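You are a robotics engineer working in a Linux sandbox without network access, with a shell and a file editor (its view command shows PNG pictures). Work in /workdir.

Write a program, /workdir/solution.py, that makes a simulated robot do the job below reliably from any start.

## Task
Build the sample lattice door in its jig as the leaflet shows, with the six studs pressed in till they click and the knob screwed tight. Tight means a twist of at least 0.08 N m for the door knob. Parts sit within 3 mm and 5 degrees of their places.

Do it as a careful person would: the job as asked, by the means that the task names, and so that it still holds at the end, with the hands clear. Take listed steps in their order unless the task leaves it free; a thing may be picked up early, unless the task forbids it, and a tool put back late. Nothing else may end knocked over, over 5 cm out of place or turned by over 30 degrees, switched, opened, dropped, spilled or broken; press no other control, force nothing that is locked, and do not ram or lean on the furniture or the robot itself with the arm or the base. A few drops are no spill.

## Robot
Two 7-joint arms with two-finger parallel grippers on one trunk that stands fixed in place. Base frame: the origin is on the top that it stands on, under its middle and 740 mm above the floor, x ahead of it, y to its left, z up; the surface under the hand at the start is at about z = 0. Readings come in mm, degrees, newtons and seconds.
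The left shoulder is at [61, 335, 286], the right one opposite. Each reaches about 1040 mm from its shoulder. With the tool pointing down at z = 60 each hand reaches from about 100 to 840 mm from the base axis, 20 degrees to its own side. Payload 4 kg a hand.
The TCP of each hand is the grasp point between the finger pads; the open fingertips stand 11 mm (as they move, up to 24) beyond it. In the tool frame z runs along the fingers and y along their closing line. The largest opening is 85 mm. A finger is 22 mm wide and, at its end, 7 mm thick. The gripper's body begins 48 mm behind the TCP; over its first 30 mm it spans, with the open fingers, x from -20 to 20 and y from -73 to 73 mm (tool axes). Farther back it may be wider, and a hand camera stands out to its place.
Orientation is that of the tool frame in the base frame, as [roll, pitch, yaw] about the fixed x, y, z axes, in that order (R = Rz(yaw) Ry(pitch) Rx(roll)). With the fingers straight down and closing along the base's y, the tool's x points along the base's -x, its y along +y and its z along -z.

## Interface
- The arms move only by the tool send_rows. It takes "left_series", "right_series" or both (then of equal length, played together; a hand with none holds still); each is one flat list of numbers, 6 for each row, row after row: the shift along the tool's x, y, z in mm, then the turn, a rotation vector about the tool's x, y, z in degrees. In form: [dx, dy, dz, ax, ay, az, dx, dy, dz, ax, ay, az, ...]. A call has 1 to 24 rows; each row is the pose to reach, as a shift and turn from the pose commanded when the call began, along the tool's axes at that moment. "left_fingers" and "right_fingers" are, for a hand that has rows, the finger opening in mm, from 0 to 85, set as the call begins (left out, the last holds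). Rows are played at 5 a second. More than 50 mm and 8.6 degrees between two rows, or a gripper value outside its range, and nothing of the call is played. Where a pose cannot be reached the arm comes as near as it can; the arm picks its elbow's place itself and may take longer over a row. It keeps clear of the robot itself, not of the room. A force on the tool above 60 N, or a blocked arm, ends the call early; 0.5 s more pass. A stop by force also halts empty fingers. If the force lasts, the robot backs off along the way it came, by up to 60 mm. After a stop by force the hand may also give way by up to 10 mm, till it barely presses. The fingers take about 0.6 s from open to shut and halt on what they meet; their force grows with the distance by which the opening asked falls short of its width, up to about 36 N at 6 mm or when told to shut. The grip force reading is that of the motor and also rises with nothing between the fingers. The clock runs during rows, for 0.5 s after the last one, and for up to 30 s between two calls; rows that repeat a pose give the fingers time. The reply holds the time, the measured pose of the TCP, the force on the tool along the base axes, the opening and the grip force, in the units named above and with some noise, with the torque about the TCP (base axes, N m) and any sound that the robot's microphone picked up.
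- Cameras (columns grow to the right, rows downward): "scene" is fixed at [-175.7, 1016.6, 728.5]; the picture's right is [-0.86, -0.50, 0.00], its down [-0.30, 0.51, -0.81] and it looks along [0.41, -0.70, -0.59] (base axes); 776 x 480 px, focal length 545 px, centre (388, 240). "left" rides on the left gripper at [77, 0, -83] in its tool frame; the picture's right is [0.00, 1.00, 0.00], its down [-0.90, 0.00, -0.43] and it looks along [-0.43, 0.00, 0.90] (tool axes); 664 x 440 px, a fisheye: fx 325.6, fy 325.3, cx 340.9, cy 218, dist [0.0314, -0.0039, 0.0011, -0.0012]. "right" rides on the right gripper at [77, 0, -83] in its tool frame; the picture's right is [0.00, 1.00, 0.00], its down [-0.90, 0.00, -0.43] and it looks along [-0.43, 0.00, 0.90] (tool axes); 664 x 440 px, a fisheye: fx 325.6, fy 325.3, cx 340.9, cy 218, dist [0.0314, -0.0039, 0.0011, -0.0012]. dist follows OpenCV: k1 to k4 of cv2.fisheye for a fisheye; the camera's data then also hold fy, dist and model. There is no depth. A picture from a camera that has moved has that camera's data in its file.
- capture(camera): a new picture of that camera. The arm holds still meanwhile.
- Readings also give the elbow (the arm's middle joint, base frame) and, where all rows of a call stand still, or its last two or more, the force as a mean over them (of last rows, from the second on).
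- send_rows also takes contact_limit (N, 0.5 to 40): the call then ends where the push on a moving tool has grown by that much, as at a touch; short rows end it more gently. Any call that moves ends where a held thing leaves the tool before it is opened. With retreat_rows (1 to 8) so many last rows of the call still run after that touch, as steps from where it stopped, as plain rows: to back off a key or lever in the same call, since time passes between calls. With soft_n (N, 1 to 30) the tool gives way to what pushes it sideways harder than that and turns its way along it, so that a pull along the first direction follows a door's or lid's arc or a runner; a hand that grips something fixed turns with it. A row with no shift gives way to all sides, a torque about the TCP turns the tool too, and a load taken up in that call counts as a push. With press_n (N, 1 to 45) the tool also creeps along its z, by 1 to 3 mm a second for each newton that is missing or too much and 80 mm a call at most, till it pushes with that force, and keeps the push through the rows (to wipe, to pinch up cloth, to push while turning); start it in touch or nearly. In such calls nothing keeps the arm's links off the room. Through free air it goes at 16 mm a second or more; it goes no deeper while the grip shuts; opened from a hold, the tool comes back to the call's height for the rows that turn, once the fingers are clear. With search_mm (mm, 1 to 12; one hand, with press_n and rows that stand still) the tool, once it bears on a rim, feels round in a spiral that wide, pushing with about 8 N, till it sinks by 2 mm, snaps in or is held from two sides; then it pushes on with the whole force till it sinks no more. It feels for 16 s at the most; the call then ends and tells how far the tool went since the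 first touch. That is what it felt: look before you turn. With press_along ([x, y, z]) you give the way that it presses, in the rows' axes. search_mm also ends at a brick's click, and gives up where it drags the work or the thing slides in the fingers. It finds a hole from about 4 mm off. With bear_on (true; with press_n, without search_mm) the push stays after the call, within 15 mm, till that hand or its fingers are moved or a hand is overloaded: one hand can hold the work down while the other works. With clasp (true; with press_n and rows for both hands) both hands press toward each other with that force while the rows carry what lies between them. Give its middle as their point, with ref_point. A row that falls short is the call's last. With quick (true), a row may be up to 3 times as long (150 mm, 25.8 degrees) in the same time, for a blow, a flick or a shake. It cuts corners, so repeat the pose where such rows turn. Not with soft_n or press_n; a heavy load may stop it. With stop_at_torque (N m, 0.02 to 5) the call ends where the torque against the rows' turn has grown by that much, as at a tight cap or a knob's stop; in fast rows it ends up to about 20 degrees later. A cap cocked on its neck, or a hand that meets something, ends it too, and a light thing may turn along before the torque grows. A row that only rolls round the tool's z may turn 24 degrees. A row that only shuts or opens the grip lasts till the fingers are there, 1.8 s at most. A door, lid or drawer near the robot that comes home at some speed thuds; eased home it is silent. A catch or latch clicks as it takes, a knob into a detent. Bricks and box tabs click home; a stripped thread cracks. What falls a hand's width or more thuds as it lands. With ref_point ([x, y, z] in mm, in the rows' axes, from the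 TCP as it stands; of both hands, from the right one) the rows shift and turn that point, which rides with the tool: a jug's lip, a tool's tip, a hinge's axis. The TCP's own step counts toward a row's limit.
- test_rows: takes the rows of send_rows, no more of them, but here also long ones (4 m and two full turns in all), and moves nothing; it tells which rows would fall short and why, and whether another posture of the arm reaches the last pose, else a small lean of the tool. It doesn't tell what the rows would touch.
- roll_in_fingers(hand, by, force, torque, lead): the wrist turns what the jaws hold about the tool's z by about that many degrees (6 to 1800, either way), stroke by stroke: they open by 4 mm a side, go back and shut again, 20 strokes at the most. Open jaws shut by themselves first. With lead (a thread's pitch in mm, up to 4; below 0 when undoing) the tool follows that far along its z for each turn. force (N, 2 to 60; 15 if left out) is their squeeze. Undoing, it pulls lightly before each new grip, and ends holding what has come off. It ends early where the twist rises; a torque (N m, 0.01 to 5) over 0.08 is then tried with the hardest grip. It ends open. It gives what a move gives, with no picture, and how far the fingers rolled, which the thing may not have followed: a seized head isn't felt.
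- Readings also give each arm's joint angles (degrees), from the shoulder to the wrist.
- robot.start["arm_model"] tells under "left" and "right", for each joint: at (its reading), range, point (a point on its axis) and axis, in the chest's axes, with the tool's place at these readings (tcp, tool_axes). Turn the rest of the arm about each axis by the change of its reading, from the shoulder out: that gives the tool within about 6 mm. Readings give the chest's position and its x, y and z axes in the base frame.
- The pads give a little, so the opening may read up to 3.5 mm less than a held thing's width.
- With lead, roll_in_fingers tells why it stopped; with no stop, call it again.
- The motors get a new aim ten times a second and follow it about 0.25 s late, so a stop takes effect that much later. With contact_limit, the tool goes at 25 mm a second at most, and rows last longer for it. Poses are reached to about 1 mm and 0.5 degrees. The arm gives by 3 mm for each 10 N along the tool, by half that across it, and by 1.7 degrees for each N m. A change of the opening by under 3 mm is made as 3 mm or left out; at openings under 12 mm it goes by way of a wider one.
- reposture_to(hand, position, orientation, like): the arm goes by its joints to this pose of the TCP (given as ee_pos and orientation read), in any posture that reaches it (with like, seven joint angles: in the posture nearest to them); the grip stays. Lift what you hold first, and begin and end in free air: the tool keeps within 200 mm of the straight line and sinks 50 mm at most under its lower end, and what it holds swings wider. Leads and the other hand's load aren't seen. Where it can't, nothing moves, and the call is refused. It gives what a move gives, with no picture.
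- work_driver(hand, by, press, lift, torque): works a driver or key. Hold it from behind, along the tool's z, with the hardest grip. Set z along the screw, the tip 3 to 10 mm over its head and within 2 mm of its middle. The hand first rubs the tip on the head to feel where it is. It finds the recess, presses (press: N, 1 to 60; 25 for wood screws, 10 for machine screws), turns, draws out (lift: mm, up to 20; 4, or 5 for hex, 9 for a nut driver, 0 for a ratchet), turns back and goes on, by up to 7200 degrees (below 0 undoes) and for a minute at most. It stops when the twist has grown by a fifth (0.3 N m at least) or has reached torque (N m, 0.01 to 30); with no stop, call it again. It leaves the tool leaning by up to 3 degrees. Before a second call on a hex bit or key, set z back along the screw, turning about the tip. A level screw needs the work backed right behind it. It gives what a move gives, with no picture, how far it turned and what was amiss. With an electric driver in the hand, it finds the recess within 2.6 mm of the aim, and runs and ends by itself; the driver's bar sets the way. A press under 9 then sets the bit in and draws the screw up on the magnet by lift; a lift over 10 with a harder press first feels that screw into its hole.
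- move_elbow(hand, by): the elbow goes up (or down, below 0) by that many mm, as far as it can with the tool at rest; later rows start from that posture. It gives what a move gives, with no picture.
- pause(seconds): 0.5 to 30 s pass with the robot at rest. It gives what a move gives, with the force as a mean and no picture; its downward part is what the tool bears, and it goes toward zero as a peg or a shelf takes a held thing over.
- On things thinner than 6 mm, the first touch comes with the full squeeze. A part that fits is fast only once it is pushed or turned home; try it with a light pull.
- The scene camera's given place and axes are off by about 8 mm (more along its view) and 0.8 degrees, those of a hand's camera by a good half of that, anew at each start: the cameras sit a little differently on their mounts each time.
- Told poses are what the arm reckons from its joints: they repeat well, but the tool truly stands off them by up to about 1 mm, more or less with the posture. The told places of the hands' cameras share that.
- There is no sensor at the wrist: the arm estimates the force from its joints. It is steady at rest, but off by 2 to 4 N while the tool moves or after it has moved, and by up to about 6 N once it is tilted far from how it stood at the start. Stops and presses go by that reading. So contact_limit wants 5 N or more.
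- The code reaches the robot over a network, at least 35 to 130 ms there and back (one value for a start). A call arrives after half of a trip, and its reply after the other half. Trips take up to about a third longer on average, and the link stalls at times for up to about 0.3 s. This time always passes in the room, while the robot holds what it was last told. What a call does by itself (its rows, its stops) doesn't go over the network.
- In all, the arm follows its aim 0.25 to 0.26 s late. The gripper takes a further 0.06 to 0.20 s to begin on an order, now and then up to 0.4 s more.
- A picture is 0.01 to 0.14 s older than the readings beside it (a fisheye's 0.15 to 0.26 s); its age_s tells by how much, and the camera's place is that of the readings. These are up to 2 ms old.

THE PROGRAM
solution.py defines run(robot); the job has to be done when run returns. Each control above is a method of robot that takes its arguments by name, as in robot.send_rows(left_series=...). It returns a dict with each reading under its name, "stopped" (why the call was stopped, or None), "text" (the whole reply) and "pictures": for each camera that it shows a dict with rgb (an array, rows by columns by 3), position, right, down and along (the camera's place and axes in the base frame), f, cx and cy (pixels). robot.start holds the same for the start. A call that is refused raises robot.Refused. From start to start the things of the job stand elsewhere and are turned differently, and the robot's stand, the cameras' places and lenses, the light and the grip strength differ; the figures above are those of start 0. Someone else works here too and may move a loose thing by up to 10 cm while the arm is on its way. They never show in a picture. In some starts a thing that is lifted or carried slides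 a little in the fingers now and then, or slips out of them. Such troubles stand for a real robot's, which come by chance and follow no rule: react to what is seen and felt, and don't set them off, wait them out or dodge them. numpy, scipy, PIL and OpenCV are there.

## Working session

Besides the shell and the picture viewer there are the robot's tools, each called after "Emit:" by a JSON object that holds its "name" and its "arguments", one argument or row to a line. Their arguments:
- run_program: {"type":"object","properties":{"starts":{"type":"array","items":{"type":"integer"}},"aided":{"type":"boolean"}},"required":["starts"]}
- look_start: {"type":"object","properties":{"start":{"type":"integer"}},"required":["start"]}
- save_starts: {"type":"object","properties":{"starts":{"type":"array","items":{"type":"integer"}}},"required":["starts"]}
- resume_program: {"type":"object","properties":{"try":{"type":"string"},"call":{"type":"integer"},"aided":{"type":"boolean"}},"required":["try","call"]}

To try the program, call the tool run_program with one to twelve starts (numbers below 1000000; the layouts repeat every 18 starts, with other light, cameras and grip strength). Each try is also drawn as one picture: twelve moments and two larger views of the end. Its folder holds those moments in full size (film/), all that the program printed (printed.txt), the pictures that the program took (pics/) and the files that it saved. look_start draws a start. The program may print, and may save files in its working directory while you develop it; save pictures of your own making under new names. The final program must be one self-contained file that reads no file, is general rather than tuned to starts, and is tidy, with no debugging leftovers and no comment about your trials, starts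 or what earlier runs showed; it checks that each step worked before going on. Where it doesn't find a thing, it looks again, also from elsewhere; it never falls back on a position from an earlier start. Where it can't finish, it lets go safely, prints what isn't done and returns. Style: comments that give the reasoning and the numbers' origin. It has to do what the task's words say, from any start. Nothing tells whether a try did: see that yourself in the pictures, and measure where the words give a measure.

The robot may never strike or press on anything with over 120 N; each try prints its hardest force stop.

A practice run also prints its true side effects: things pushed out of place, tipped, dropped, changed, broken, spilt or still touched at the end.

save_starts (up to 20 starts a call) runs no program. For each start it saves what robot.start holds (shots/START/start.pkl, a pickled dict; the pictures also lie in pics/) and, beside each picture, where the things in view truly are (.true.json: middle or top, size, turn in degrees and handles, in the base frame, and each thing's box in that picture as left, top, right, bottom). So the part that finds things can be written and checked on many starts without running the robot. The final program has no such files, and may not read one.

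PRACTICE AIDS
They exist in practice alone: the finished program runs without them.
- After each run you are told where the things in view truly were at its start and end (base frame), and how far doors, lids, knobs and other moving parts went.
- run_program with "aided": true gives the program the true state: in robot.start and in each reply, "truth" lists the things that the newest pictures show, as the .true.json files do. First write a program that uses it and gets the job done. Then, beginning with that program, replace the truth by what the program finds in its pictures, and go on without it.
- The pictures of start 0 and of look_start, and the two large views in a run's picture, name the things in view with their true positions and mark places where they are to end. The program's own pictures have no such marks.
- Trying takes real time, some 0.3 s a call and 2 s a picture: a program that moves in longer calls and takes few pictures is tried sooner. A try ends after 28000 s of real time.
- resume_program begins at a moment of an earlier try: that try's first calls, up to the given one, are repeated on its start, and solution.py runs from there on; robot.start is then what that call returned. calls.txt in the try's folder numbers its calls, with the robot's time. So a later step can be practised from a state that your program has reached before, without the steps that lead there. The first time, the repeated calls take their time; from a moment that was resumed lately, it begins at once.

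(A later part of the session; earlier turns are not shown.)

```bash
cd /workdir && cat src/e_solids.py src/f_arms.py
```

```text
# ---------------------------------------------------------------------------
# Keeping clear of things
# ---------------------------------------------------------------------------

class Solids:
    """Oriented boxes: their middles' poses and their half sizes."""

    def __init__(self, poses=(), halves=()):
        self.poses, self.halves = np.reshape(poses, (-1, 4, 4)), np.reshape(halves, (-1, 3))

    def __add__(self, other):
        return Solids(np.concatenate([self.poses, other.poses]), np.concatenate([self.halves, other.halves]))

    def along(self, poses):
        """A copy at each of the poses."""
        poses = np.reshape(poses, (-1, 1, 4, 4))
        return Solids(poses @ self.poses, np.tile(self.halves, (len(poses), 1)))

    def extents(self):
        return (np.abs(self.poses[:, :3, :3]) @ self.halves[..., None])[..., 0]

    def gaps(self, other, enough=6.0):
        """For each of the other's boxes its distance by separating axes; below 0 where they overlap."""
        middles, theirs = self.poses[:, :3, 3], other.poses[:, :3, 3]
        low, high = (middles - self.extents).min(0, initial=np.inf), (middles + self.extents).max(0, initial=-np.inf)
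        near = np.flatnonzero(((theirs + other.extents + enough > low) & (theirs - other.extents - enough < high)).all(1))
        i, j = np.nonzero((np.abs(middles[:, None] - theirs[near])
                           < self.extents[:, None] + other.extents[near] + enough).all(2))
        j = near[j]
        a, b = self.poses[i, :3, :3], other.poses[j, :3, :3]
        rows_a, rows_b = a.transpose(0, 2, 1), b.transpose(0, 2, 1)
        crossed = np.cross(rows_a[:, :, None], rows_b[:, None]).reshape(-1, 9, 3)
        axes = unit(np.concatenate([rows_a, rows_b, crossed], 1))
        along = (np.abs(axes @ (middles[i] - theirs[j])[..., None]) - np.abs(axes @ a) @ self.halves[i, :, None]
                 - np.abs(axes @ b) @ other.halves[j, :, None])[..., 0]
        gaps = np.full(len(theirs), float(enough))
        np.minimum.at(gaps, j, np.where(length(axes) > 0.5, along, -np.inf).max(1, initial=-np.inf))
        return gaps

    def gap(self, other, enough=6.0):
        return self.gaps(other, enough).min(initial=enough)

    def tops(self, points):
        """The height of the highest box over each of the points; 0 where there is only the bench."""
        tops = np.zeros(points.shape[:-1])
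        for pose, half, extent in zip(self.poses, self.halves, self.extents):
            within = (np.abs((points[..., :2] - pose[:2, 3]) @ pose[:2, :3]) < half).all(-1)
            tops[within] = np.maximum(tops[within], pose[2, 3] + extent[2])
        return tops


def solids(boxes, pose=at(), margin=0.0):
    boxes = np.sort(np.reshape(boxes, (-1, 3, 2)), axis=2)
    return Solids([pose @ at(*middle) for middle in boxes.mean(2)], np.diff(boxes)[..., 0] / 2 + margin)


def solids_of(things, margin=0.0):
    return sum((solids(thing.shape.boxes, thing.pose, margin) for thing in things), Solids())


def rod(start, end, radius):
    """An eight-sided prism round a cylinder, made of four boxes."""
    axis = unit(end - start)
    pose = at(*(start + end) / 2)
    pose[:3, 2], pose[:3, 0] = axis, unit(np.cross(axis, (0.6, 0.8, 0.01)))
    pose[:3, 1] = np.cross(axis, pose[:3, 0])
    return Solids([pose @ rz(45 * k) for k in range(4)], [(radius, 0.42 * radius, length(end - start) / 2)] * 4)


@functools.lru_cache(None)
def hand_solids(opening):
    """The hand in the tool frame: fingers, a block on its back, the camera, the camera's module, the wrist."""
    fingers = finger_boxes(opening)
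    return (solids(fingers[[0, 1, 6, 7]]) + solids(fingers[[2, 3, 4, 8, 9, 10]], margin=2)
            + solids([(-56, 100, -18, 18, -120, -78), (0, 82, -46, 46, -160, -136)], margin=4)
            + rod(np.array([0, 0, -70]), np.array([0, 0, -170]), 42)
            + rod(np.array([0, 0, -170]), np.array([0, 0, -350]), 52))


def fixtures(jig, leaflet):
    """What stands round the jig, as measured from it with the cameras, with some room to spare."""
    sheet = (0, 60, -8, 297)
    walls = [(-2000, 2000, 415, 900, 0, 2000), (1220, 1700, -2000, 2000, 0, 2000)]
    neighbours = [(556, 680, 60, 180, 0, 15), (608, 665, -28, 28, 0, 45), (582, 740, -100, -68, 0, 25),
                  (690, 1100, -170, 200, 0, 100), (-1100, -580, -100, 200, 0, 35), (-1100, -680, -100, 200, 0, 100)]
    their_leaflets = [(605, 1200, *sheet), (-1200, -595, *sheet)]
    return (solids([(-210, 210, *sheet)], leaflet, 6) + solids(walls, jig, 12) + solids(neighbours, jig, 6)
            + solids(their_leaflets, jig @ at(y=205) @ LEAFLET_ON_STAND, 10))


BENCH = solids([(-2000, 2000, -2000, 2000, -100, 0)])
# The camera mast between the arms: its foot with a bracket, and the pole that leans back from it.
MAST = solids([(-130, 46, -46, 46, 0, 70), (-130, 70, -30, 30, 70, 140), (-300, 25, -25, 25, 140, 1200)], margin=12)


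# ---------------------------------------------------------------------------
# The arms
# ---------------------------------------------------------------------------

class Mishap(Exception):
    """A step did not go as planned; the job goes on from what is seen next."""


def rows_between(start, end, shift=46.0, turn=8.2):
    """A straight way in rows of at most that shift and turn (the robot allows 50 mm and 8.6 degrees)."""
    step = step_between(start, end)
    count = max(1, math.ceil(max(length(step[:3]) / shift, length(step[3:]) / turn)))
    return [stepped(start, step * (i + 1) / count) for i in range(count)]


class Arm:
    def __init__(self, robot, name):
        self.robot, self.name = robot, name
        self.outward = 1 if name == "left" else -1
        model, chest = robot.start["arm_model"][name], at(*robot.start["chest position"])
        chest[:3, :3] = np.transpose(robot.start["chest axes"])
        self.zero, self.limits = np.array(model["at"]), np.array(model["range"], float)
        self.limits[5, 0] = 11  # through a straight wrist the arm would flip into a posture that is hard to leave
        self.points, self.axes = apply(chest, model["point"]), unit(np.array(model["axis"]) @ chest[:3, :3].T)
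        self.tool = at(*model["tcp"])
        self.tool[:3, :3] = np.transpose(model["tool_axes"])
        self.tool = chest @ self.tool
        self.shoulder = np.r_[self.points[0, :2], self.points[1, 2]]
        self.upper, self.fore = length(self.points[[3, 5]] - self.points[[1, 3]])
        self.hand = length(self.tool[:3, 3] - self.points[5])
        self.column = rod(self.shoulder * (1, 1, 0), self.shoulder + (0, 0, 50), 48 + 10)
        self.opening = 85
        # The task: a hand camera sits some 5 mm (more along its view) and half a degree off its told place.
        self.mount = Frame(at(), (4, 4, 9, 0.5, 0.5, 0.5))
        self.parked, self.rest, self.clicks = False, None, 0
        self.read(robot.start)
        self.aim = self.pose
        self.camera = inverse(self.pose) @ camera_pose(robot.start["pictures"][name])

    # --- Readings and motion

    def read(self, reply):
        self.pose = at(*reply[f"{self.name}_ee_pos"])
        self.pose[:3, :3] = Rotation.from_euler("xyz", reply[f"{self.name}_orientation"], degrees=True).as_matrix()
        self.joints = np.array(reply[f"{self.name}_joint angles"], float)
        self.width = reply[f"{self.name}_grip_width"]
        self.text, self.stopped = reply["text"], reply["stopped"]
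        self.clicks += any(sound in self.text.partition("heard")[2] for sound in ("snap", "click"))
        self.reply = reply  # DBG

    def play(self, rows, opening=None, **options):
        """Play these poses, and tell whether they ran to their end."""
        if opening is not None:
            options[f"{self.name}_fingers"], self.opening = float(opening), opening
        rows = [row for start, end in zip([self.aim] + rows, rows) for row in rows_between(start, end, 49.0, 8.5)]
        for first in range(0, len(rows), 24):
            series = [float(value) for row in rows[first:first + 24] for value in step_between(self.aim, row)]
            self.read(self.robot.send_rows(**{f"{self.name}_series": series}, **options))
            self.aim = rows[first:first + 24][-1]
            trace_move(self, self.aim, options)  # DBG
            # Rows count from the robot's own aim, which a stop, a press or a limit changes unasked.
            if self.stopped or "press_n" in options or length(self.pose[:3, 3] - self.aim[:3, 3]) > 6:
                self.aim = self.pose
            if self.stopped:
                break
        return not self.stopped

    def move(self, goal, shift=46.0, **options):
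        """Straight to the goal; the repeated row lets the arm, which is 0.25 s late, come to rest."""
        return self.play(rows_between(self.aim, goal, shift) + [goal], **options)

    def glide(self, rows, **options):
        """Rows through free air, where nothing should stop the arm."""
        if not self.play(rows + rows[-1:], **options):
            raise Mishap(f"the {self.name} arm was stopped: {self.stopped}")

    def arrive(self, goal, shift=46.0, within=0.8, **options):
        """Go straight to a pose in free air, and correct what the arm is still off when it has come to rest."""
        self.glide(rows_between(self.aim, goal, shift), **options)
        for attempt in range(4):
            miss = step_between(self.pose, goal)
            if max(length(miss[:3]), 1.5 * length(miss[3:])) < within:
                return
            self.aim = self.pose if attempt % 2 else self.aim
            self.glide(rows_between(self.aim, goal))
        if length(self.pose[:3, 3] - goal[:3, 3]) > within + 1.5:
            raise Mishap(f"the {self.name} arm does not get to its goal")

    def press(self, force, rows):
        """Play the rows while pushing straight down."""
        self.play(rows, press_n=float(force), press_along=[float(value) for value in -self.aim[2, :3]])

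    def rub(self, force, centre, reach):
        """Press lightly and go round in a widening spiral, so that a part drops in as it passes its place."""
        rows = []
        for i in range(24):
            radius, angle = reach * min(1, (i + 3) / 12) * (i < 22), i * 2 * math.pi / 7
            sway = flat(radius * math.cos(angle), radius * math.sin(angle), radius / 4 * math.sin(i * 1.4))
            rows.append(at(*centre) @ sway @ at(*-centre) @ self.aim)
        self.press(force, rows)

    def lift(self, height, shift=15.0, **options):
        self.glide(rows_between(self.aim, raised(self.aim, height), shift), **options)

    def set_fingers(self, opening):
        self.play([self.aim], opening)

    def picture(self):
        picture = Picture(self.robot.capture(camera=self.name)["pictures"][self.name], self.mount, self.width)
        self.pose = picture.told @ inverse(self.camera)
        trace_picture(self, picture)  # DBG
        return picture

    def take_posture(self, joints):
        """Aloft, change over to this posture by the joints: a turn in rows also swings the elbow down sideways."""
        if np.abs(joints - self.joints).max() > 12:
            pose = self.chain(joints)[0]
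            self.read(self.robot.reposture_to(
                hand=self.name, position=pose[:3, 3].tolist(), like=joints.tolist(),
                orientation=Rotation.from_matrix(pose[:3, :3]).as_euler("xyz", degrees=True).tolist()))
            self.aim = self.pose
            trace_move(self, pose, {"posture": joints.round().tolist()})  # DBG

    # --- Kinematics, from the robot's own arm model

    def chain(self, joints):
        """The tool's pose, and each joint's point and axis, at these readings."""
        turns = Rotation.from_rotvec(self.axes * (joints - self.zero)[:, None], degrees=True).as_matrix()
        pose, points, axes = at(), [], []
        for point, axis, turn in zip(self.points, self.axes, turns):
            points.append(apply(pose, point))
            axes.append(pose[:3, :3] @ axis)
            pose[:3, :3] = pose[:3, :3] @ turn
            pose[:3, 3] = points[-1] - pose[:3, :3] @ point
        return pose @ self.tool, np.array(points), np.array(axes)

    def links(self, joints):
        """Upper arm and forearm, 50 mm thick round their axes, with 10 mm to spare."""
        points = self.chain(joints)[1]
        return sum((rod(a - 40 * unit(b - a), b + 40 * unit(b - a), 60) for a, b in (points[[1, 3]], points[[3, 5]])),
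                   Solids())

    def body(self, joints):
        return self.links(joints) + hand_solids(85).along([self.chain(joints)[0] @ rz(turn) for turn in range(0, 360, 60)])

    def ease(self, pose):
        """Degrees left to the elbow's and the wrist's limits at this pose, with the elbow up."""
        wrist = pose[:3, 3] - self.hand * pose[:3, 2] - self.shoulder
        cosine = (wrist @ wrist - self.upper ** 2 - self.fore ** 2) / (2 * self.upper * self.fore)
        elbow = math.acos(np.clip(cosine, -1, 1))
        slope = math.atan2(wrist[2], length(wrist[:2])) - math.atan2(self.upper * math.sin(elbow),
                                                                     self.fore + self.upper * cosine)
        forearm = np.r_[unit(wrist[:2]) * math.cos(slope), math.sin(slope)]
        bend = math.degrees(math.acos(np.clip(forearm @ pose[:3, 2], -1, 1)))
        # Nearly stretched, and with the wrist nearly straight, the arm can't move every way.
        return min(self.limits[3, 1] - math.degrees(elbow), math.degrees(elbow) - 12, self.limits[5, 1] - bend, bend - 15)

    def follow(self, joints, rows, care=1.0):
        """The postures in which the robot plays these rows (it takes the least joint motion), or None."""
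        postures = []
        for row in rows:
            before = joints
            for _ in range(3):
                pose, points, axes = self.chain(joints)
                error = np.r_[(row - pose)[:3, 3] / 1000, Rotation.from_matrix((row @ inverse(pose))[:3, :3]).as_rotvec()]
                jacobian = np.hstack([np.cross(axes, pose[:3, 3] - points) / 1000, axes]).T
                joints = joints + np.degrees(
                    jacobian.T @ np.linalg.solve(jacobian @ jacobian.T + 1e-5 * np.eye(6), error))
            spare, had = (np.minimum(q - self.limits[:, 0], self.limits[:, 1] - q) for q in (joints, before))
            # The joints about the arm's length turn out up to some 10 degrees off this forecast.
            if length(error) > 0.005 or np.abs(joints - before).max() > 30 or (
                    (spare < np.multiply(care, (10, 5, 10, 1.5, 10, 4, 12))) & (spare < had - 0.2)).any():
                return None
            postures.append(joints)
        return postures

    def polar(self, pose):
        """The pose as the wrist's bearing and distance, the TCP's height, and the tool's lean and twist."""
        wrist = pose[:3, 3] - self.hand * pose[:3, 2] - self.shoulder
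        bearing = math.degrees(math.atan2(wrist[1], wrist[0]))
        local = rz(-bearing) @ pose
        lean = unit(np.array([local[1, 2], -local[0, 2], 0])) * math.degrees(math.acos(np.clip(-local[2, 2], -1, 1)))
        twist = yaw_of(stepped(at(), np.r_[0, 0, 0, -lean]) @ local)
        return np.array([bearing, length(wrist[:2]), pose[2, 3], lean[0], lean[1], twist])

    def from_polar(self, values):
        bearing, distance, height, lean_x, lean_y, twist = values
        wrist = flat(*self.shoulder[:2], bearing) @ at(distance)
        pose = stepped(wrist, np.array([0, 0, 0, lean_x, lean_y, 0])) @ rz(twist) @ DOWN @ at(z=self.hand)
        pose[2, 3] = height
        return pose

    def swing(self, corners, shift):
        """Rows through these polar corners, evenly spaced within the limits of a row."""
        rows = []
        for start, end in zip(corners, corners[1:]):
            probes = [self.from_polar(start + (end - start) * part) for part in np.linspace(0, 1, 6)]
            steps = np.array([step_between(a, b) for a, b in zip(probes, probes[1:])])
            count = math.ceil(5 * max(length(steps[:, :3]).max() / shift, length(steps[:, 3:]).max() / 7.8))
            rows += [self.from_polar(start + (end - start) * (i + 1) / count) for i in range(count)]
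        return rows

    def route(self, joints, start, end, carried, obstacles, shift=44.0, care=1.0):
        """Rows from start to end that touch nothing, and the posture they end in; None if there are none."""
        # Where it starts within the margin round a thing, it only has to get no nearer.
        everything = obstacles + self.column
        allowed, for_links = (np.minimum(0, body.gaps(others, 1) - 0.5) for body, others in (
            (carried.along(start), everything), (self.links(joints), obstacles)))
        if (carried.along(end).gaps(everything, 1) < allowed).any():
            return None
        a, goal = self.polar(start), self.polar(end)
        # The twist goes into the last joint, so only one way round may stay within its range.
        twists = sorted((goal[5] + full for full in (-360, 0, 360)), key=lambda twist: abs(twist - a[5]))[:2]
        for twist in twists:
            b, failures = np.r_[goal[:5], twist], 0
            for corners in detours(a, b):
                rows = self.swing(corners, shift) + [end]
                if (carried.along(rows).gaps(everything, 1) < allowed).any():
                    continue
                postures = self.follow(joints, rows, care)
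                if postures and (sum(map(self.links, postures[::-3]), Solids()).gaps(obstacles, 1) >= for_links).all():
                    return rows, postures[-1]
                failures += 1
                if failures == 4:
                    break
        return None

    def way_to(self, end, carried, obstacles, shift=44.0):
        """A route from where the arm is; if need be, one that uses up more of the joints' spare range."""
        routes = (self.route(self.joints, self.aim, end, carried, obstacles, shift, care) for care in (1.0, 0.3))
        return next(filter(None, routes), None)


def detours(a, b):
    """Ways between two polar poses, the plainest and lowest first."""
    yield [a, b]
    for rise, out in sorted(itertools.product((0, 50, 130, 220), (0, -90, 90, -180, 180)),
                            key=lambda detour: 2.5 * detour[0] + abs(detour[1])):
        shift = np.array([0, out, rise, 0, 0, 0])
        yield [a, (a + b) / 2 + shift, b]
        yield [a, a + shift, b + shift, b]
        for part in (0.5, 1, 0):
            # Keep the heading on the way, and do all the turning at one spot.
            spot = (a + (b - a) * part + shift)[:3]
            yield [a] + [np.r_[spot, end[3:5], end[5] + end[0] - spot[0]] for end in (a, b)] + [b]
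```

```bash
cd /workdir && cat src/g_bench.py
```

```text
# ---------------------------------------------------------------------------
# What is known of the bench, and getting about on it
# ---------------------------------------------------------------------------

STOCK = {"hinge stile": 1, "lock stile": 1, "kick rail": 1, "lock rail": 1, "head rail": 1, "stud": 6, "muntin": 1,
         "panel": 2, "long bar": 2, "short bar": 3, "knob": 1, "rack": 1}
SIGHT = at(77, 0, -83) @ ry(-13)  # the line of sight midway between the picture's top and the fingers
SURE = 0.42  # agreement with the pictures: a thing that is there has 0.5 to 0.8, a wrong pose about 0.25


def jig_as_seen(picture, near):
    """Where the jig seems to be to a camera whose own place is still off, most of all along its view."""
    fits = []
    for nearer in (0, 8, -8, 16, -16, 24, -24):
        seen = Thing("jig", at(*picture.pose[:3, 2] * -nearer) @ near, (10, 10, 10, 1, 1, 2))
        search([picture], seen, (), (18, 18, 3, 0, 0, 3))
        refine([picture], [seen], [seen], (), (6, 4, 3, 2, 2))
        fits.append((agreement([picture], seen, ())[0], seen))
        if fits[-1][0] > 0.68:
            break
    return max(fits, key=lambda fit: fit[0])[1]


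class Bench:
    def __init__(self, robot):
        self.robot = robot
        self.arms = [Arm(robot, name) for name in HANDS]
        self.jig, self.room, self.surveyed = None, Solids(), False
        self.loose, self.fitted = [], []
        self.lost = None  # a thing that has fallen and is not found yet, at the pose where it was last held

    @property
    def things(self):
        return [self.jig] + self.fitted + self.loose if self.jig else []

    @property
    def door(self):
        return raised(self.jig.pose, BOARD_TOP)

    def other(self, arm):
        return self.arms[arm is self.arms[0]]

    # --- Getting about

    def furnish(self, leaflet):
        """Note what stands round the jig, and give each arm a rest out to its own side, with the elbow up."""
        self.room = fixtures(self.jig.pose, leaflet)
        for arm in self.arms:
            postures = [np.array([-bearing, 18, 0, 97, 0, 65, 0], float) for bearing in (70, 45, 20, 0, -20)]
            arm.rest = max(postures, key=lambda joints: arm.body(joints).gap(self.room, 15))
        for arm in self.arms:
            # Only one arm is ever away from its rest, so that the other one is a fixture like the rest.
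            arm.fixtures = MAST + self.room + self.other(arm).column + self.other(arm).body(self.other(arm).rest)

    def obstacles(self, arm, without=None):
        """All that the arm keeps clear of in transit, but for its own column."""
        return BENCH + arm.fixtures + solids_of([thing for thing in self.things if thing is not without], 7)

    def park(self, arm):
        if not arm.parked:
            rest = np.r_[arm.rest[:6], np.clip(arm.joints[6], -110, 110)]
            for attempt in range(3):
                route = arm.way_to(arm.chain(rest)[0], hand_solids(arm.opening), self.obstacles(arm))
                if route:
                    arm.glide(route[0])
                    arm.take_posture(rest)
                    arm.parked = True
                    return
                self.unwind(arm)
            raise Mishap(f"the {arm.name} arm finds no way to its rest")

    def unwind(self, arm):
        """Get out of a posture that has joints at their ends: straight up, then by the joints to a plain one."""
        arm.move(raised(arm.aim, max(20, 190 - arm.pose[2, 3])), 20)
        postures = [np.r_[first, arm.rest[1:6], np.clip(arm.joints[6], -110, 110)] for first in range(-120, 121, 15)]
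        for joints in sorted(postures, key=lambda joints: length(arm.chain(joints)[0][:3, 3] - arm.pose[:3, 3])):
            way = hand_solids(85).along(rows_between(arm.pose, arm.chain(joints)[0]))
            if (way + arm.body(joints)).gap(self.obstacles(arm)) > 0:
                return arm.take_posture(joints)

    def approaches(self, arm, goal, opening, from_here=True):
        """Clear ways for the empty hand: from where it is, then anew from rest.  Each is (rest, rows, last posture)."""
        hand, obstacles = hand_solids(max(arm.opening, opening)), self.obstacles(arm)
        route = from_here and arm.route(arm.joints, arm.aim, goal, hand, obstacles)
        if route:
            yield None, *route
        # The twist at the outset decides how much of the turning the elbow takes off the last joint.
        rests = [np.r_[arm.rest[:6], last] for last in (-130, -65, 0, 65, 130)]
        rests.sort(key=lambda joints: -math.cos(math.radians(arm.polar(goal)[5] - arm.polar(arm.chain(joints)[0])[5])))
        for rest in rests[:1] + [rest for rest in rests[1:] if rest[6] % 130 == 0]:
            route = arm.route(rest, arm.chain(rest)[0], goal, hand, obstacles)
            if route:
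                yield rest, *route
                return

    def go(self, arm, approach, opening):
        rest, rows, _ = approach
        self.park(self.other(arm))
        if rest is not None:
            self.park(arm)
            arm.take_posture(rest)
        arm.parked = False
        arm.glide(rows, opening=opening)

    def travel(self, arm, goal, opening):
        """Take the empty hand to this pose by a way that is clear; False if there is none."""
        approach = next(self.approaches(arm, goal, opening), None)
        if approach:
            self.go(arm, approach, opening)
        return bool(approach)

    def look(self, target, distance, arms=None, twists=range(-135, 136, 45), slants=(0, 22, 42)):
        """A picture of the target from about that far, as steeply as an arm can take it; None if none can."""
        options = []
        for arm, slant, twist in itertools.product(arms or self.arms, slants, twists):
            heading = math.degrees(math.atan2(*(target - arm.shoulder)[1::-1])) + twist
            for side in range(0, 360, 45) if slant else (0,):
                sight = at(*target) @ rz(side) @ ry(slant) @ rz(heading - side) @ DOWN @ at(z=-distance)
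                pose = sight @ inverse(SIGHT)
                if arm.ease(pose) > 8:
                    way = step_between(arm.pose, pose)
                    cost = 2 * slant + length(way[:3]) / 20 + length(way[3:]) / 6 + 30 * (not self.other(arm).parked)
                    options.append((cost, arm, pose, rod(sight[:3, 3], target + unit(sight[:3, 3] - target) * 40, 5)))
        tries = 0
        for _, arm, pose, line in sorted(options, key=lambda option: option[0]):
            fixed = BENCH + arm.fixtures + arm.column
            if tries < 6 and line.gap(fixed) > 0 and hand_solids(85).along(pose).gap(fixed + solids_of(self.things, 8)) > 0:
                tries += 1
                if self.travel(arm, pose, 85):
                    return arm.picture()
        return None

    # --- The first look round

    def find_jig(self):
        """Each arm looks down on the bench before its own shoulder, then to either side of that."""
        pictures = []
        for bearing in (0, 40, -30):
            waiting = self.arms * 2  # one hand may have to make way for the other first
            while waiting:
                arm = waiting.pop(0)
                route = arm.route(arm.joints, arm.aim, arm.from_polar((bearing, 340, 290, 0, 0, 0)),
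                                  hand_solids(85), MAST + self.other(arm).body(self.other(arm).joints))
                if route:
                    waiting = [entry for entry in waiting if entry is not arm]
                    arm.glide(route[0])
                    pictures.append(arm.picture())
            view = TopView(pictures, at(300), 1000, 5)
            for _, pose in view.proposals(JIG_FAMILY, 3, lambda pose: True):
                picture = best_pictures(pictures, Thing("jig", pose), 1)[0]
                seen = max((jig_as_seen(picture, pose @ rz(turn)) for turn in (0, 180)),
                           key=lambda seen: agreement([picture], seen, ())[0])
                if agreement([picture], seen, ())[0] > SURE:
                    self.jig = Thing("jig", flat(*seen.place[:2], yaw_of(seen.pose)), ON_BENCH)
                    # Till it has been seen, the leaflet is taken to stand as near as it ever could.
                    self.furnish(self.jig.pose @ at(y=170) @ LEAFLET_ON_STAND)
                    return
        raise Mishap("the jig is not to be seen")

    def calibrate(self, arm, pictures):
        """Seen with the hand turned three ways, the jig tells how the camera truly sits on the hand."""
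        for twist, along in ((-100, -70), (0, 0), (100, 70)):
            target = apply(self.door, (along * arm.outward, 0, 0))
            picture = self.look(target, 220, [arm], (twist,)) or self.look(target, 320, [arm], (twist,))
            if picture:
                seen = jig_as_seen(picture, self.jig.pose)
                picture.slack.pose = (inverse(picture.told) @ self.jig.pose @ inverse(seen.pose) @ picture.pose
                                      @ inverse(arm.mount.pose))
                pictures.append(picture)
                trace("calibration view", agreement([picture], self.jig, ())[0])  # DBG
        self.adjust(pictures, [self.jig])

    def adjust(self, pictures, things):
        """Fit things, cameras and the arms' slack to all these pictures at once."""
        free = things + [arm.mount for arm in self.arms] + [picture.slack for picture in pictures]
        refine(pictures, things, free, self.things)
        self.jig.pose = flat(*self.jig.place[:2], yaw_of(self.jig.pose), self.jig.place[2])
        trace("mounts", *(step_between(at(), arm.mount.pose) for arm in self.arms), self.jig.place)  # DBG

    def survey_spots(self):
        """Spots whose pictures overlap and cover the bench between the two neighbouring kits."""
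        return [apply(self.jig.pose, (x, y, 0)) for i, x in enumerate((-440, -150, 150, 440))
                for y in (-170, 130)[::1 if i % 2 else -1]]

    def first_survey(self):
        if not self.jig:
            self.find_jig()
        close, wide = [], []
        for arm in self.arms:
            self.calibrate(arm, close)
            spots = [spot for spot in self.survey_spots() if arm.outward * spot[1] > 0]
            wide += [self.look(spot, 310, [arm]) or self.look(spot, 310) for spot in spots[::-arm.outward]]
        pictures = close + [picture for picture in wide if picture]
        leaflet = fit_leaflet(pictures, self.take_stock(pictures).leaflet_foot())
        self.furnish(leaflet)
        self.leaflet = leaflet  # DBG
        self.adjust(pictures, [self.jig] + [thing for thing in self.loose if isinstance(thing.shape, Blocks)])
        self.seek(FAMILIES, self.jig.place, pictures)
        self.surveyed = True

    # --- Keeping track of the loose things

    def missing(self, family):
        known = sum(thing.kind in family.kinds for thing in self.loose + self.fitted)
        return sum(STOCK[kind] for kind in family.kinds) - known

    def within_job(self, pose):
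        x, y, _ = apply(inverse(self.jig.pose), pose[:3, 3])
        return -550 < x < 640 and -420 < y < 400

    def adopt(self, thing, quality):
        """Enter a thing among the loose ones, if it is clearly seen and its place is not taken."""
        if quality <= SURE or solids_of([thing], -3).gap(solids_of(self.loose + self.fitted)) <= 0:
            return False
        trace("found", thing.kind, thing.place, round(yaw_of(thing.pose), 1), round(quality, 2), thing.roll)  # DBG
        self.loose.append(thing)
        if self.lost and self.missing(FAMILY_OF[self.lost.kind]) <= 0:
            self.lost = None
        return True

    def take_stock(self, pictures):
        """Forget the things at whose places these pictures show bare bench, and look for those that are missing."""
        view = TopView(pictures, self.jig.pose, 720, 2)
        for thing in list(self.loose):
            inside = view.under(thing.pose, np.subtract(FAMILY_OF[thing.kind].outline, 3))
            if thing.place[2] < 3 and (view.covered[inside] < 0.3).mean() > 0.4:
                trace("gone", thing.kind, thing.place)  # DBG
                self.loose.remove(thing)
        for thing in self.things:
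            view.erase(thing)
        for family in FAMILIES:
            if self.missing(family) > 0:
                rolls = family.rolls if self.lost and self.lost.kind in family.kinds else (0,)
                fits = [(score, *identify(pictures, family, pose, self.things, rolls=rolls)[:2])
                        for score, pose in view.proposals(family, self.missing(family) + 2, self.within_job)]
                for _, thing, quality in sorted(fits, key=lambda fit: -fit[0] / 2 - fit[2]):
                    if self.missing(family) > 0 and self.adopt(thing, quality):
                        view.erase(thing)
        return view

    def seek(self, families, near, pictures=()):
        """Look at each stretch of bench that these pictures show badly, nearest first, till nothing is missing."""
        spots = apply(self.jig.pose, grid_of(np.arange(-500, 600, 60), np.arange(-350, 380, 60), (6,)))
        hidden = self.room + MAST + solids_of([self.jig]) + self.arms[0].column + self.arms[1].column
        spots = [spot for spot in spots if solids([(-1, 1) * 3], at(*spot)).gap(hidden, 1) > 0]
        spots, pictures, counted = np.array(sorted(spots, key=lambda spot: length(spot - near))), list(pictures), 0
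        while any(self.missing(family) > 0 for family in families):
            for picture in pictures[counted:]:
                spots = spots[picture.shows(picture.project(spots)) * sharpness(picture, spots) < 0.65]
            if not len(spots):
                break
            picture, spots, counted = self.look(spots[0], 290), spots[1:], len(pictures)
            if picture:
                pictures.append(picture)
                self.take_stock(pictures)

    def align(self, picture, *hiding):
        """Correct the camera's place by the jig and the door, so that things are measured against the door."""
        picture.slack.expect(at(), (1.5, 1.5, 1.5, 0.3, 0.3, 0.3))
        door = [self.jig] + [thing for thing in self.fitted if isinstance(thing.shape, Blocks)]
        refine([picture], door, [picture.slack], self.things + list(hiding), (6, 4, 3, 2, 2))
        trace("aligned", step_between(at(), picture.slack.pose).round(2).tolist())  # DBG

    def two_looks(self, target, distance):
        """Pictures from straight above and from the side, which together also tell heights."""
        pictures = [self.look(target, distance), self.look(target, distance, slants=(30, 42))]
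        return [picture for picture in pictures if picture]

    def fallen_fit(self, pictures, lost, radius):
        """The pose within the radius, lying on any face, in which the lost thing agrees best with the pictures."""
        family, others = FAMILY_OF[lost.kind], [thing for thing in self.things if thing is not lost]
        guesses = [lost] + [Thing("knob", lost.pose, roll=90)] * (lost.kind == "knob")
        fits = [identify(pictures, family, pose, others, [lost.kind])[0] for picture in pictures
                for guess in guesses for pose in likely_places(picture, guess, others, radius, 4)]
        fits.sort(key=lambda fit: -agreement(pictures, fit, others)[1])
        fits = [identify(pictures, family, fit.pose, others, [lost.kind], family.rolls)[:2] for fit in fits[:3]]
        return max(fits, key=lambda fit: fit[1], default=(lost, 0.0))

    def find_lost(self):
        """A fallen thing may lie on the bench, the jig, the door or other parts."""
        lost = self.lost
        # The arm goes on for up to 60 mm before it stops, and round things roll on.
        for radius in (80, 200):
            pictures = self.two_looks(lost.place * (1, 1, 0), 140 + radius)
            thing, quality = self.fallen_fit(pictures, lost, radius)
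            # So many poses were tried that a wrong one may well agree a little.
            if self.adopt(thing, quality - 0.08):
                self.lost = None
                return
        self.seek([FAMILY_OF[lost.kind]], lost.place, pictures)
```

```bash
cd /workdir && cat src/h_planning.py
```

```text
# ---------------------------------------------------------------------------
# Choosing an arm, a grasp and a way
# ---------------------------------------------------------------------------

CARRY = 55.0  # a carried thing's underside: the pressed studs' heads are the highest things, at 44 mm

# Per kind: its width where it is taken, the fingertips' height above its underside, and the places along it
# where the pads bear on plain wood.  The tips keep above the jig's fences (stiles), the ledges (rails) and
# the frame (panels).
HOLDS = {"hinge stile": (28, 8, (0, 25, -15, 45, 65)), "lock stile": (28, 8, (0, 25, -15, 45, 65, -85)),
         "kick rail": (28, 12, (0, 20, -20, 38, -38, 65, -65)), "lock rail": (28, 12, (0, 20, -20, 38, -38, 65, -65)),
         "head rail": (28, 12, (0, 20, -20, 38, -38, 65, -65)),
         "muntin": (16, 3, (0, 14, -14, 28, -28, 42, -42)), "panel": (29.6, 10, (0, 18, -18)),
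         "long bar": (10, 2.5, (0, 21, -21, 43, -43, 66, -66, 86, -86)),
         "short bar": (10, 2.5, (0, 41, -41, 58, -58)), "knob": (24, 15, (0,))}


class Grasp:
    """The tool's pose in a thing's frame, with the lower corner of the fingertips at the given height.

    With a roll the hand comes down leaning sideways (`taking`); the closing pads then square the thing up.
    """

    def __init__(self, width, tips, x=0.0, y=0.0, turn=0.0, pitch=0.0, cost=0.0, roll=0.0):
        self.width, self.cost = width, cost + abs(pitch) / 2 + 2.5 * abs(roll)
        tip = flat(x, y, turn, tips + 11 * abs(math.sin(math.radians(pitch))))
        self.pose, self.taking = (tip @ rx(lean) @ DOWN @ ry(pitch) @ at(z=-fingertip(width)) for lean in (0, roll))

    def covers(self, along, within=9):
        """Whether this point of a lying stud's axis comes to lie between the pads, that near to their middle."""
        x, _, z = apply(inverse(self.taking), (along, 0, 7))
        return abs(x) < within and z < fingertip(self.width) - 1.5


def stud_grasp(way, shift, turn, pitch=0.0, roll=0.0, higher=0.0):
    """A lying stud held by its "head", "shank" or "ends", that far off the pads' middle; None if that can't hold."""
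    skew = abs((turn + 45) % 90 - 45)
    # The head is so nearly a ball that it may be taken well askew.
    width, middle, cost = {"head": (13.6 + skew / 16, 4, 0), "shank": (5.6, -14, 50), "ends": (27, -2.1, 30)}[way]
    x, y, _ = apply(flat(middle, 0, turn), (shift, 0, 0))
    tips = 1.3 + higher + (width / 2 + 10) * abs(math.sin(math.radians(roll)))
    grasp = Grasp(width, tips, x, y, turn, pitch, cost + skew + abs(shift) + 8 * higher, roll)
    holds = {"head": grasp.covers(4), "shank": grasp.covers(-7), "ends": grasp.covers(11) and grasp.covers(-15, 12.5)}[way]
    clear = hand_solids(round(width + 6)).along(grasp.taking).gap(solids(SHAPES["stud"].boxes)) > 0.8
    return grasp if holds and clear else None


@functools.lru_cache(None)
def odd_stud_grasps():
    """Many more holds, spread at random, for a stud that lies close to a wall or at the end of the reach."""
    random, grasps = np.random.default_rng(0), []
    for count in range(3000):
        skew, pitch, roll, shift = random.uniform(-1, 1, 4) * (1, 50, 10, 1) * (1, *random.integers(0, 2, 2), 1)
        turn = 180 * random.integers(2)
        grasps.append(stud_grasp("head", 12 * shift, turn + 44 * skew, pitch, roll))
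        if count % 2:
            grasps += [stud_grasp("ends", 10 * shift, turn + 90 + 28 * skew, pitch / 2),
                       stud_grasp("shank", 2 * shift, turn + 8 * skew, pitch / 4)]
        if count % 6 == 0:  # for one in a groove beside the jig's pads, which are 4 mm high
            grasps += [stud_grasp("ends", 10 * shift, turn + 90 + 20 * skew, higher=4),
                       stud_grasp("head", 10 * shift, turn + 44 * skew, higher=4)]
    return [grasp for grasp in grasps if grasp]


@functools.lru_cache(None)
def grasps_for(kind, roll, to_fit):
    """to_fit: the thing goes straight into the door, and not just to a handier spot on the bench."""
    # A lying stud or knob is taken leaning toward its head, so that the camera is on top once it hangs
    # upright.  The pads cover the head's straight part and leave 8 mm or more of the shank free.
    if kind == "stud" and to_fit:
        return [Grasp(13.6, 1.3, x, pitch=-lean, cost=lean / 2) for x, lean in ((5.4, 18), (2.0, 30), (-0.3, 45))]
    if kind == "knob" and roll and to_fit:
        return [Grasp(24, 4, x, pitch=-lean, cost=lean / 2) for x, lean in ((6, 18), (4, 30), (2, 45))]
    if kind == "stud":
        return list(filter(None, (stud_grasp("head", shift, turn, pitch) for shift in (0, -6, 6, -10, 10)
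                                  for turn in (0, 180) for pitch in (0, 20, -20, 40, -40, 55, -55))))
    width, tips, places = HOLDS[kind]
    if roll:
        _, width, height = np.ptp(bounds(shape_of(kind, roll)), axis=0)
        width, tips, places = (24, 4, (5,)) if kind == "knob" else (min(width, 20 + 8 * (roll == 180)), height / 4, places)
    turns = range(0, 360, 30) if kind == "knob" and not roll else (0, 180)
    leans = [(pitch, 0) for pitch in (0, 10, -10, 20, -20, 32, -32, 45, -45)] + [(0, 10), (0, -10)] * (width > 25)
    grasps = [Grasp(width, tips, x, 0, turn, pitch, abs(x) / 3, lean) for x in places for turn in turns for pitch, lean in leans]
    if kind == "panel" and not to_fit:
        grasps += [Grasp(63.6, 8, 0, 0, turn + 90, pitch, 10, lean) for turn in turns for pitch, lean in leans]
    return grasps


class Plan:
    def __init__(self, arm, thing, grasp, opening, goal):
        self.arm, self.thing, self.grasp, self.opening, self.goal = arm, thing, grasp, opening, goal
        self.pick, self.place = thing.pose @ grasp.taking, goal @ grasp.pose
        self.over_pick = raised(self.pick, CARRY - thing.corners[:, 2].min())
        self.over_place = raised(self.place, CARRY - thing.moved(goal).corners[:, 2].min())
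        self.as_picked = self.in_hand = inverse(grasp.pose)
        self.carried = hand_solids(grasp.width) + solids(thing.shape.boxes, self.in_hand, 2)
        self.wide = max(50, opening)  # the fingers open wide for a look between them
        self.approach = self.seat = None


class Planner(Bench):
    def __init__(self, robot):
        super().__init__(robot)
        self.setbacks = collections.Counter()  # how often an arm has failed with a grasp
        self.ways = {}  # the approaches that have been worked out since anything last moved

    def strain(self, arm, pose, opening, obstacles, least):
        """What it costs to come down to this pose: more near a thing or a joint's limit; None if it can't be done."""
        ease = min(arm.ease(pose), arm.ease(raised(pose, 50)))
        if ease < 2.5:
            return None
        hand = hand_solids(opening).along([pose, raised(pose, 25), raised(pose, 55)])
        gap = hand.gap(obstacles, 4)
        if gap < least or hand.gap(BENCH, 2) < 0.5:
            return None
        return 4 * (4 - gap) + max(0, 12 - ease)

    def options(self, thing, goals, grasps):
        """The plans whose two ends are in reach and clear, the easiest first."""
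        things = solids_of(other for other in self.things if other is not thing)
        options = []
        for arm in self.arms:
            obstacles = arm.fixtures + arm.column + things
            for grasp in grasps:
                pick = thing.pose @ grasp.taking
                # 6 mm on either side of the thing, or 3 mm where its neighbours leave no more.
                for spare in (12, 6):
                    picking = self.strain(arm, pick, grasp.width + spare, obstacles, 1)
                    if picking is not None:
                        break
                else:
                    continue
                way = step_between(arm.pose, pick)
                picking += (grasp.cost + 2 * (12 - spare) + length(way[:3]) / 60 + length(way[3:]) / 25
                            + 12 * (not self.other(arm).parked) + 20 * self.setbacks[arm, grasp])
                for goal in goals:
                    placing = self.strain(arm, goal @ grasp.pose, grasp.width + 4, obstacles, 0.1)
                    if placing is not None:
                        turning = length(step_between(pick, goal @ grasp.pose)[3:]) / 12
                        options.append((picking + placing / 2 + turning, Plan(arm, thing, grasp, grasp.width + spare, goal)))
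        return sorted(options, key=lambda option: option[0])

    def ways_to(self, plan, from_here):
        """The approaches after which the arm also gets down to the thing."""
        arm = plan.arm
        key = arm, plan.pick.tobytes(), from_here
        if key not in self.ways:
            self.ways[key] = [approach for approach in self.approaches(arm, plan.over_pick, plan.wide, from_here)
                              if arm.follow(approach[2], rows_between(plan.over_pick, plan.pick))]
        return self.ways[key]

    def passable(self, plan, from_here):
        """Whether the arm gets there, down and up, over to the goal and down again, all within its joints' ranges."""
        arm = plan.arm
        obstacles = self.obstacles(arm, plan.thing)
        for plan.approach in self.ways_to(plan, from_here):
            over = arm.route(plan.approach[2], plan.over_pick, plan.over_place, plan.carried, obstacles)
            down = over and arm.follow(over[1], rows_between(plan.over_place, plan.place))
            if down and arm.links(down[-1]).gap(obstacles) > 0:
                return True
        return False

    def first_passable(self, options, tries=16, from_here=True):
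        within_reach = (plan for _, plan in options[:6 * tries] if self.ways_to(plan, from_here))
        return next((plan for plan in itertools.islice(within_reach, tries) if self.passable(plan, from_here)), None)

    def free_spots(self, thing, near):
        """Poses on the bench where the thing would lie 30 mm clear of all else, nearest first."""
        others = solids_of(other for other in self.things if other is not thing)
        others += MAST + self.room + self.arms[0].column + self.arms[1].column
        spots = apply(self.jig.pose, grid_of(np.arange(-480, 541, 60), np.arange(-280, 301, 40), (0,)))
        for spot in sorted(spots, key=lambda spot: length(spot - near)):
            for yaw in range(0, 360, 45):
                pose = flat(*spot[:2], yaw_of(thing.pose) + yaw)
                x, y, _ = apply(inverse(self.jig.pose) @ pose, thing.moved(at()).corners).T
                if x.min() > -515 and y.min() > -350 and solids(thing.shape.boxes, pose, 30).gap(others, 1) > 0:
                    yield pose

    def takers(self, thing):
        """The grasps with which some arm can lift the thing from where it lies, the best first."""
        options = self.options(thing, [thing.pose], grasps_for(thing.kind, thing.roll, False))
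        if thing.kind == "stud" and (not options or options[0][0] > 50):
            options = sorted(options + self.options(thing, [thing.pose], odd_stud_grasps()), key=lambda option: option[0])
        return list(dict.fromkeys(plan.grasp for _, plan in options))[:30]

    def plan_by_way_of_bench(self, thing, goals):
        """A plan that lays the thing down where some arm can take it as the door needs it."""
        takers = self.takers(thing)
        spots = self.free_spots(thing, (thing.place + goals[0][:3, 3]) / 2)
        self.loose.remove(thing)
        try:
            # The nearest few dozen spots and headings first, the easiest of them foremost; then farther ones.
            for _ in range(12 * bool(takers)):
                stops = []
                for spot in itertools.islice(spots, 48):
                    onward = self.options(thing.moved(spot), goals, grasps_for(thing.kind, thing.roll, True)[:44])
                    there = onward and self.options(thing, [spot], takers)
                    if there:
                        stops.append((there[0][0] + 2 * onward[0][0], there, onward))
                for _, there, onward in sorted(stops, key=lambda stop: stop[0])[:8]:
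                    plan = self.first_passable(onward, 3, False) and self.first_passable(there, 4)
                    if plan:
                        return plan
        finally:
            self.loose.append(thing)
        return None

    def plan_to_roll_over(self, thing):
        """A plan that lets go of a wooden part low over the bench and tipped so far that it falls on its next face."""
        takers, middle = self.takers(thing)[:8], bounds(thing.shape)[1][2] / 2
        # A flat part topples at 55 degrees at the most.  Tipped by 65, the hand needs some 40 mm of height.
        tipped = at(z=middle) @ rx(-math.copysign(65, thing.roll)) @ at(z=-middle)
        spots = list(itertools.islice(self.free_spots(thing, thing.place), 160))
        for height in (25, 32, 39, 46, 53):
            plan = self.first_passable(self.options(thing, [raised(spot, height) @ tipped for spot in spots], takers))
            if plan:
                return plan
        return None

    def way_out(self, thing):
        """A shift along the bench that takes a hemmed-in part to where the fingers fit beside it, or None."""
        others = solids_of(other for other in self.things if other is not thing) + self.room + MAST
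        body, start = solids(thing.shape.boxes), thing.pose
        allowed = np.minimum(0, body.along(start).gaps(others, 1) - 1)
        for distance, bearing in itertools.product((15, 30, 50), range(0, 360, 45)):
            shift = at(*apply(rz(yaw_of(start) + bearing), (distance, 0, 0)))
            if (body.along(rows_between(start, shift @ start, 5)).gaps(others, 1) >= allowed).all():
                thing.pose = shift @ start
                takers, thing.pose = self.takers(thing), start
                if len(takers) > 3:
                    return shift
        return None
```

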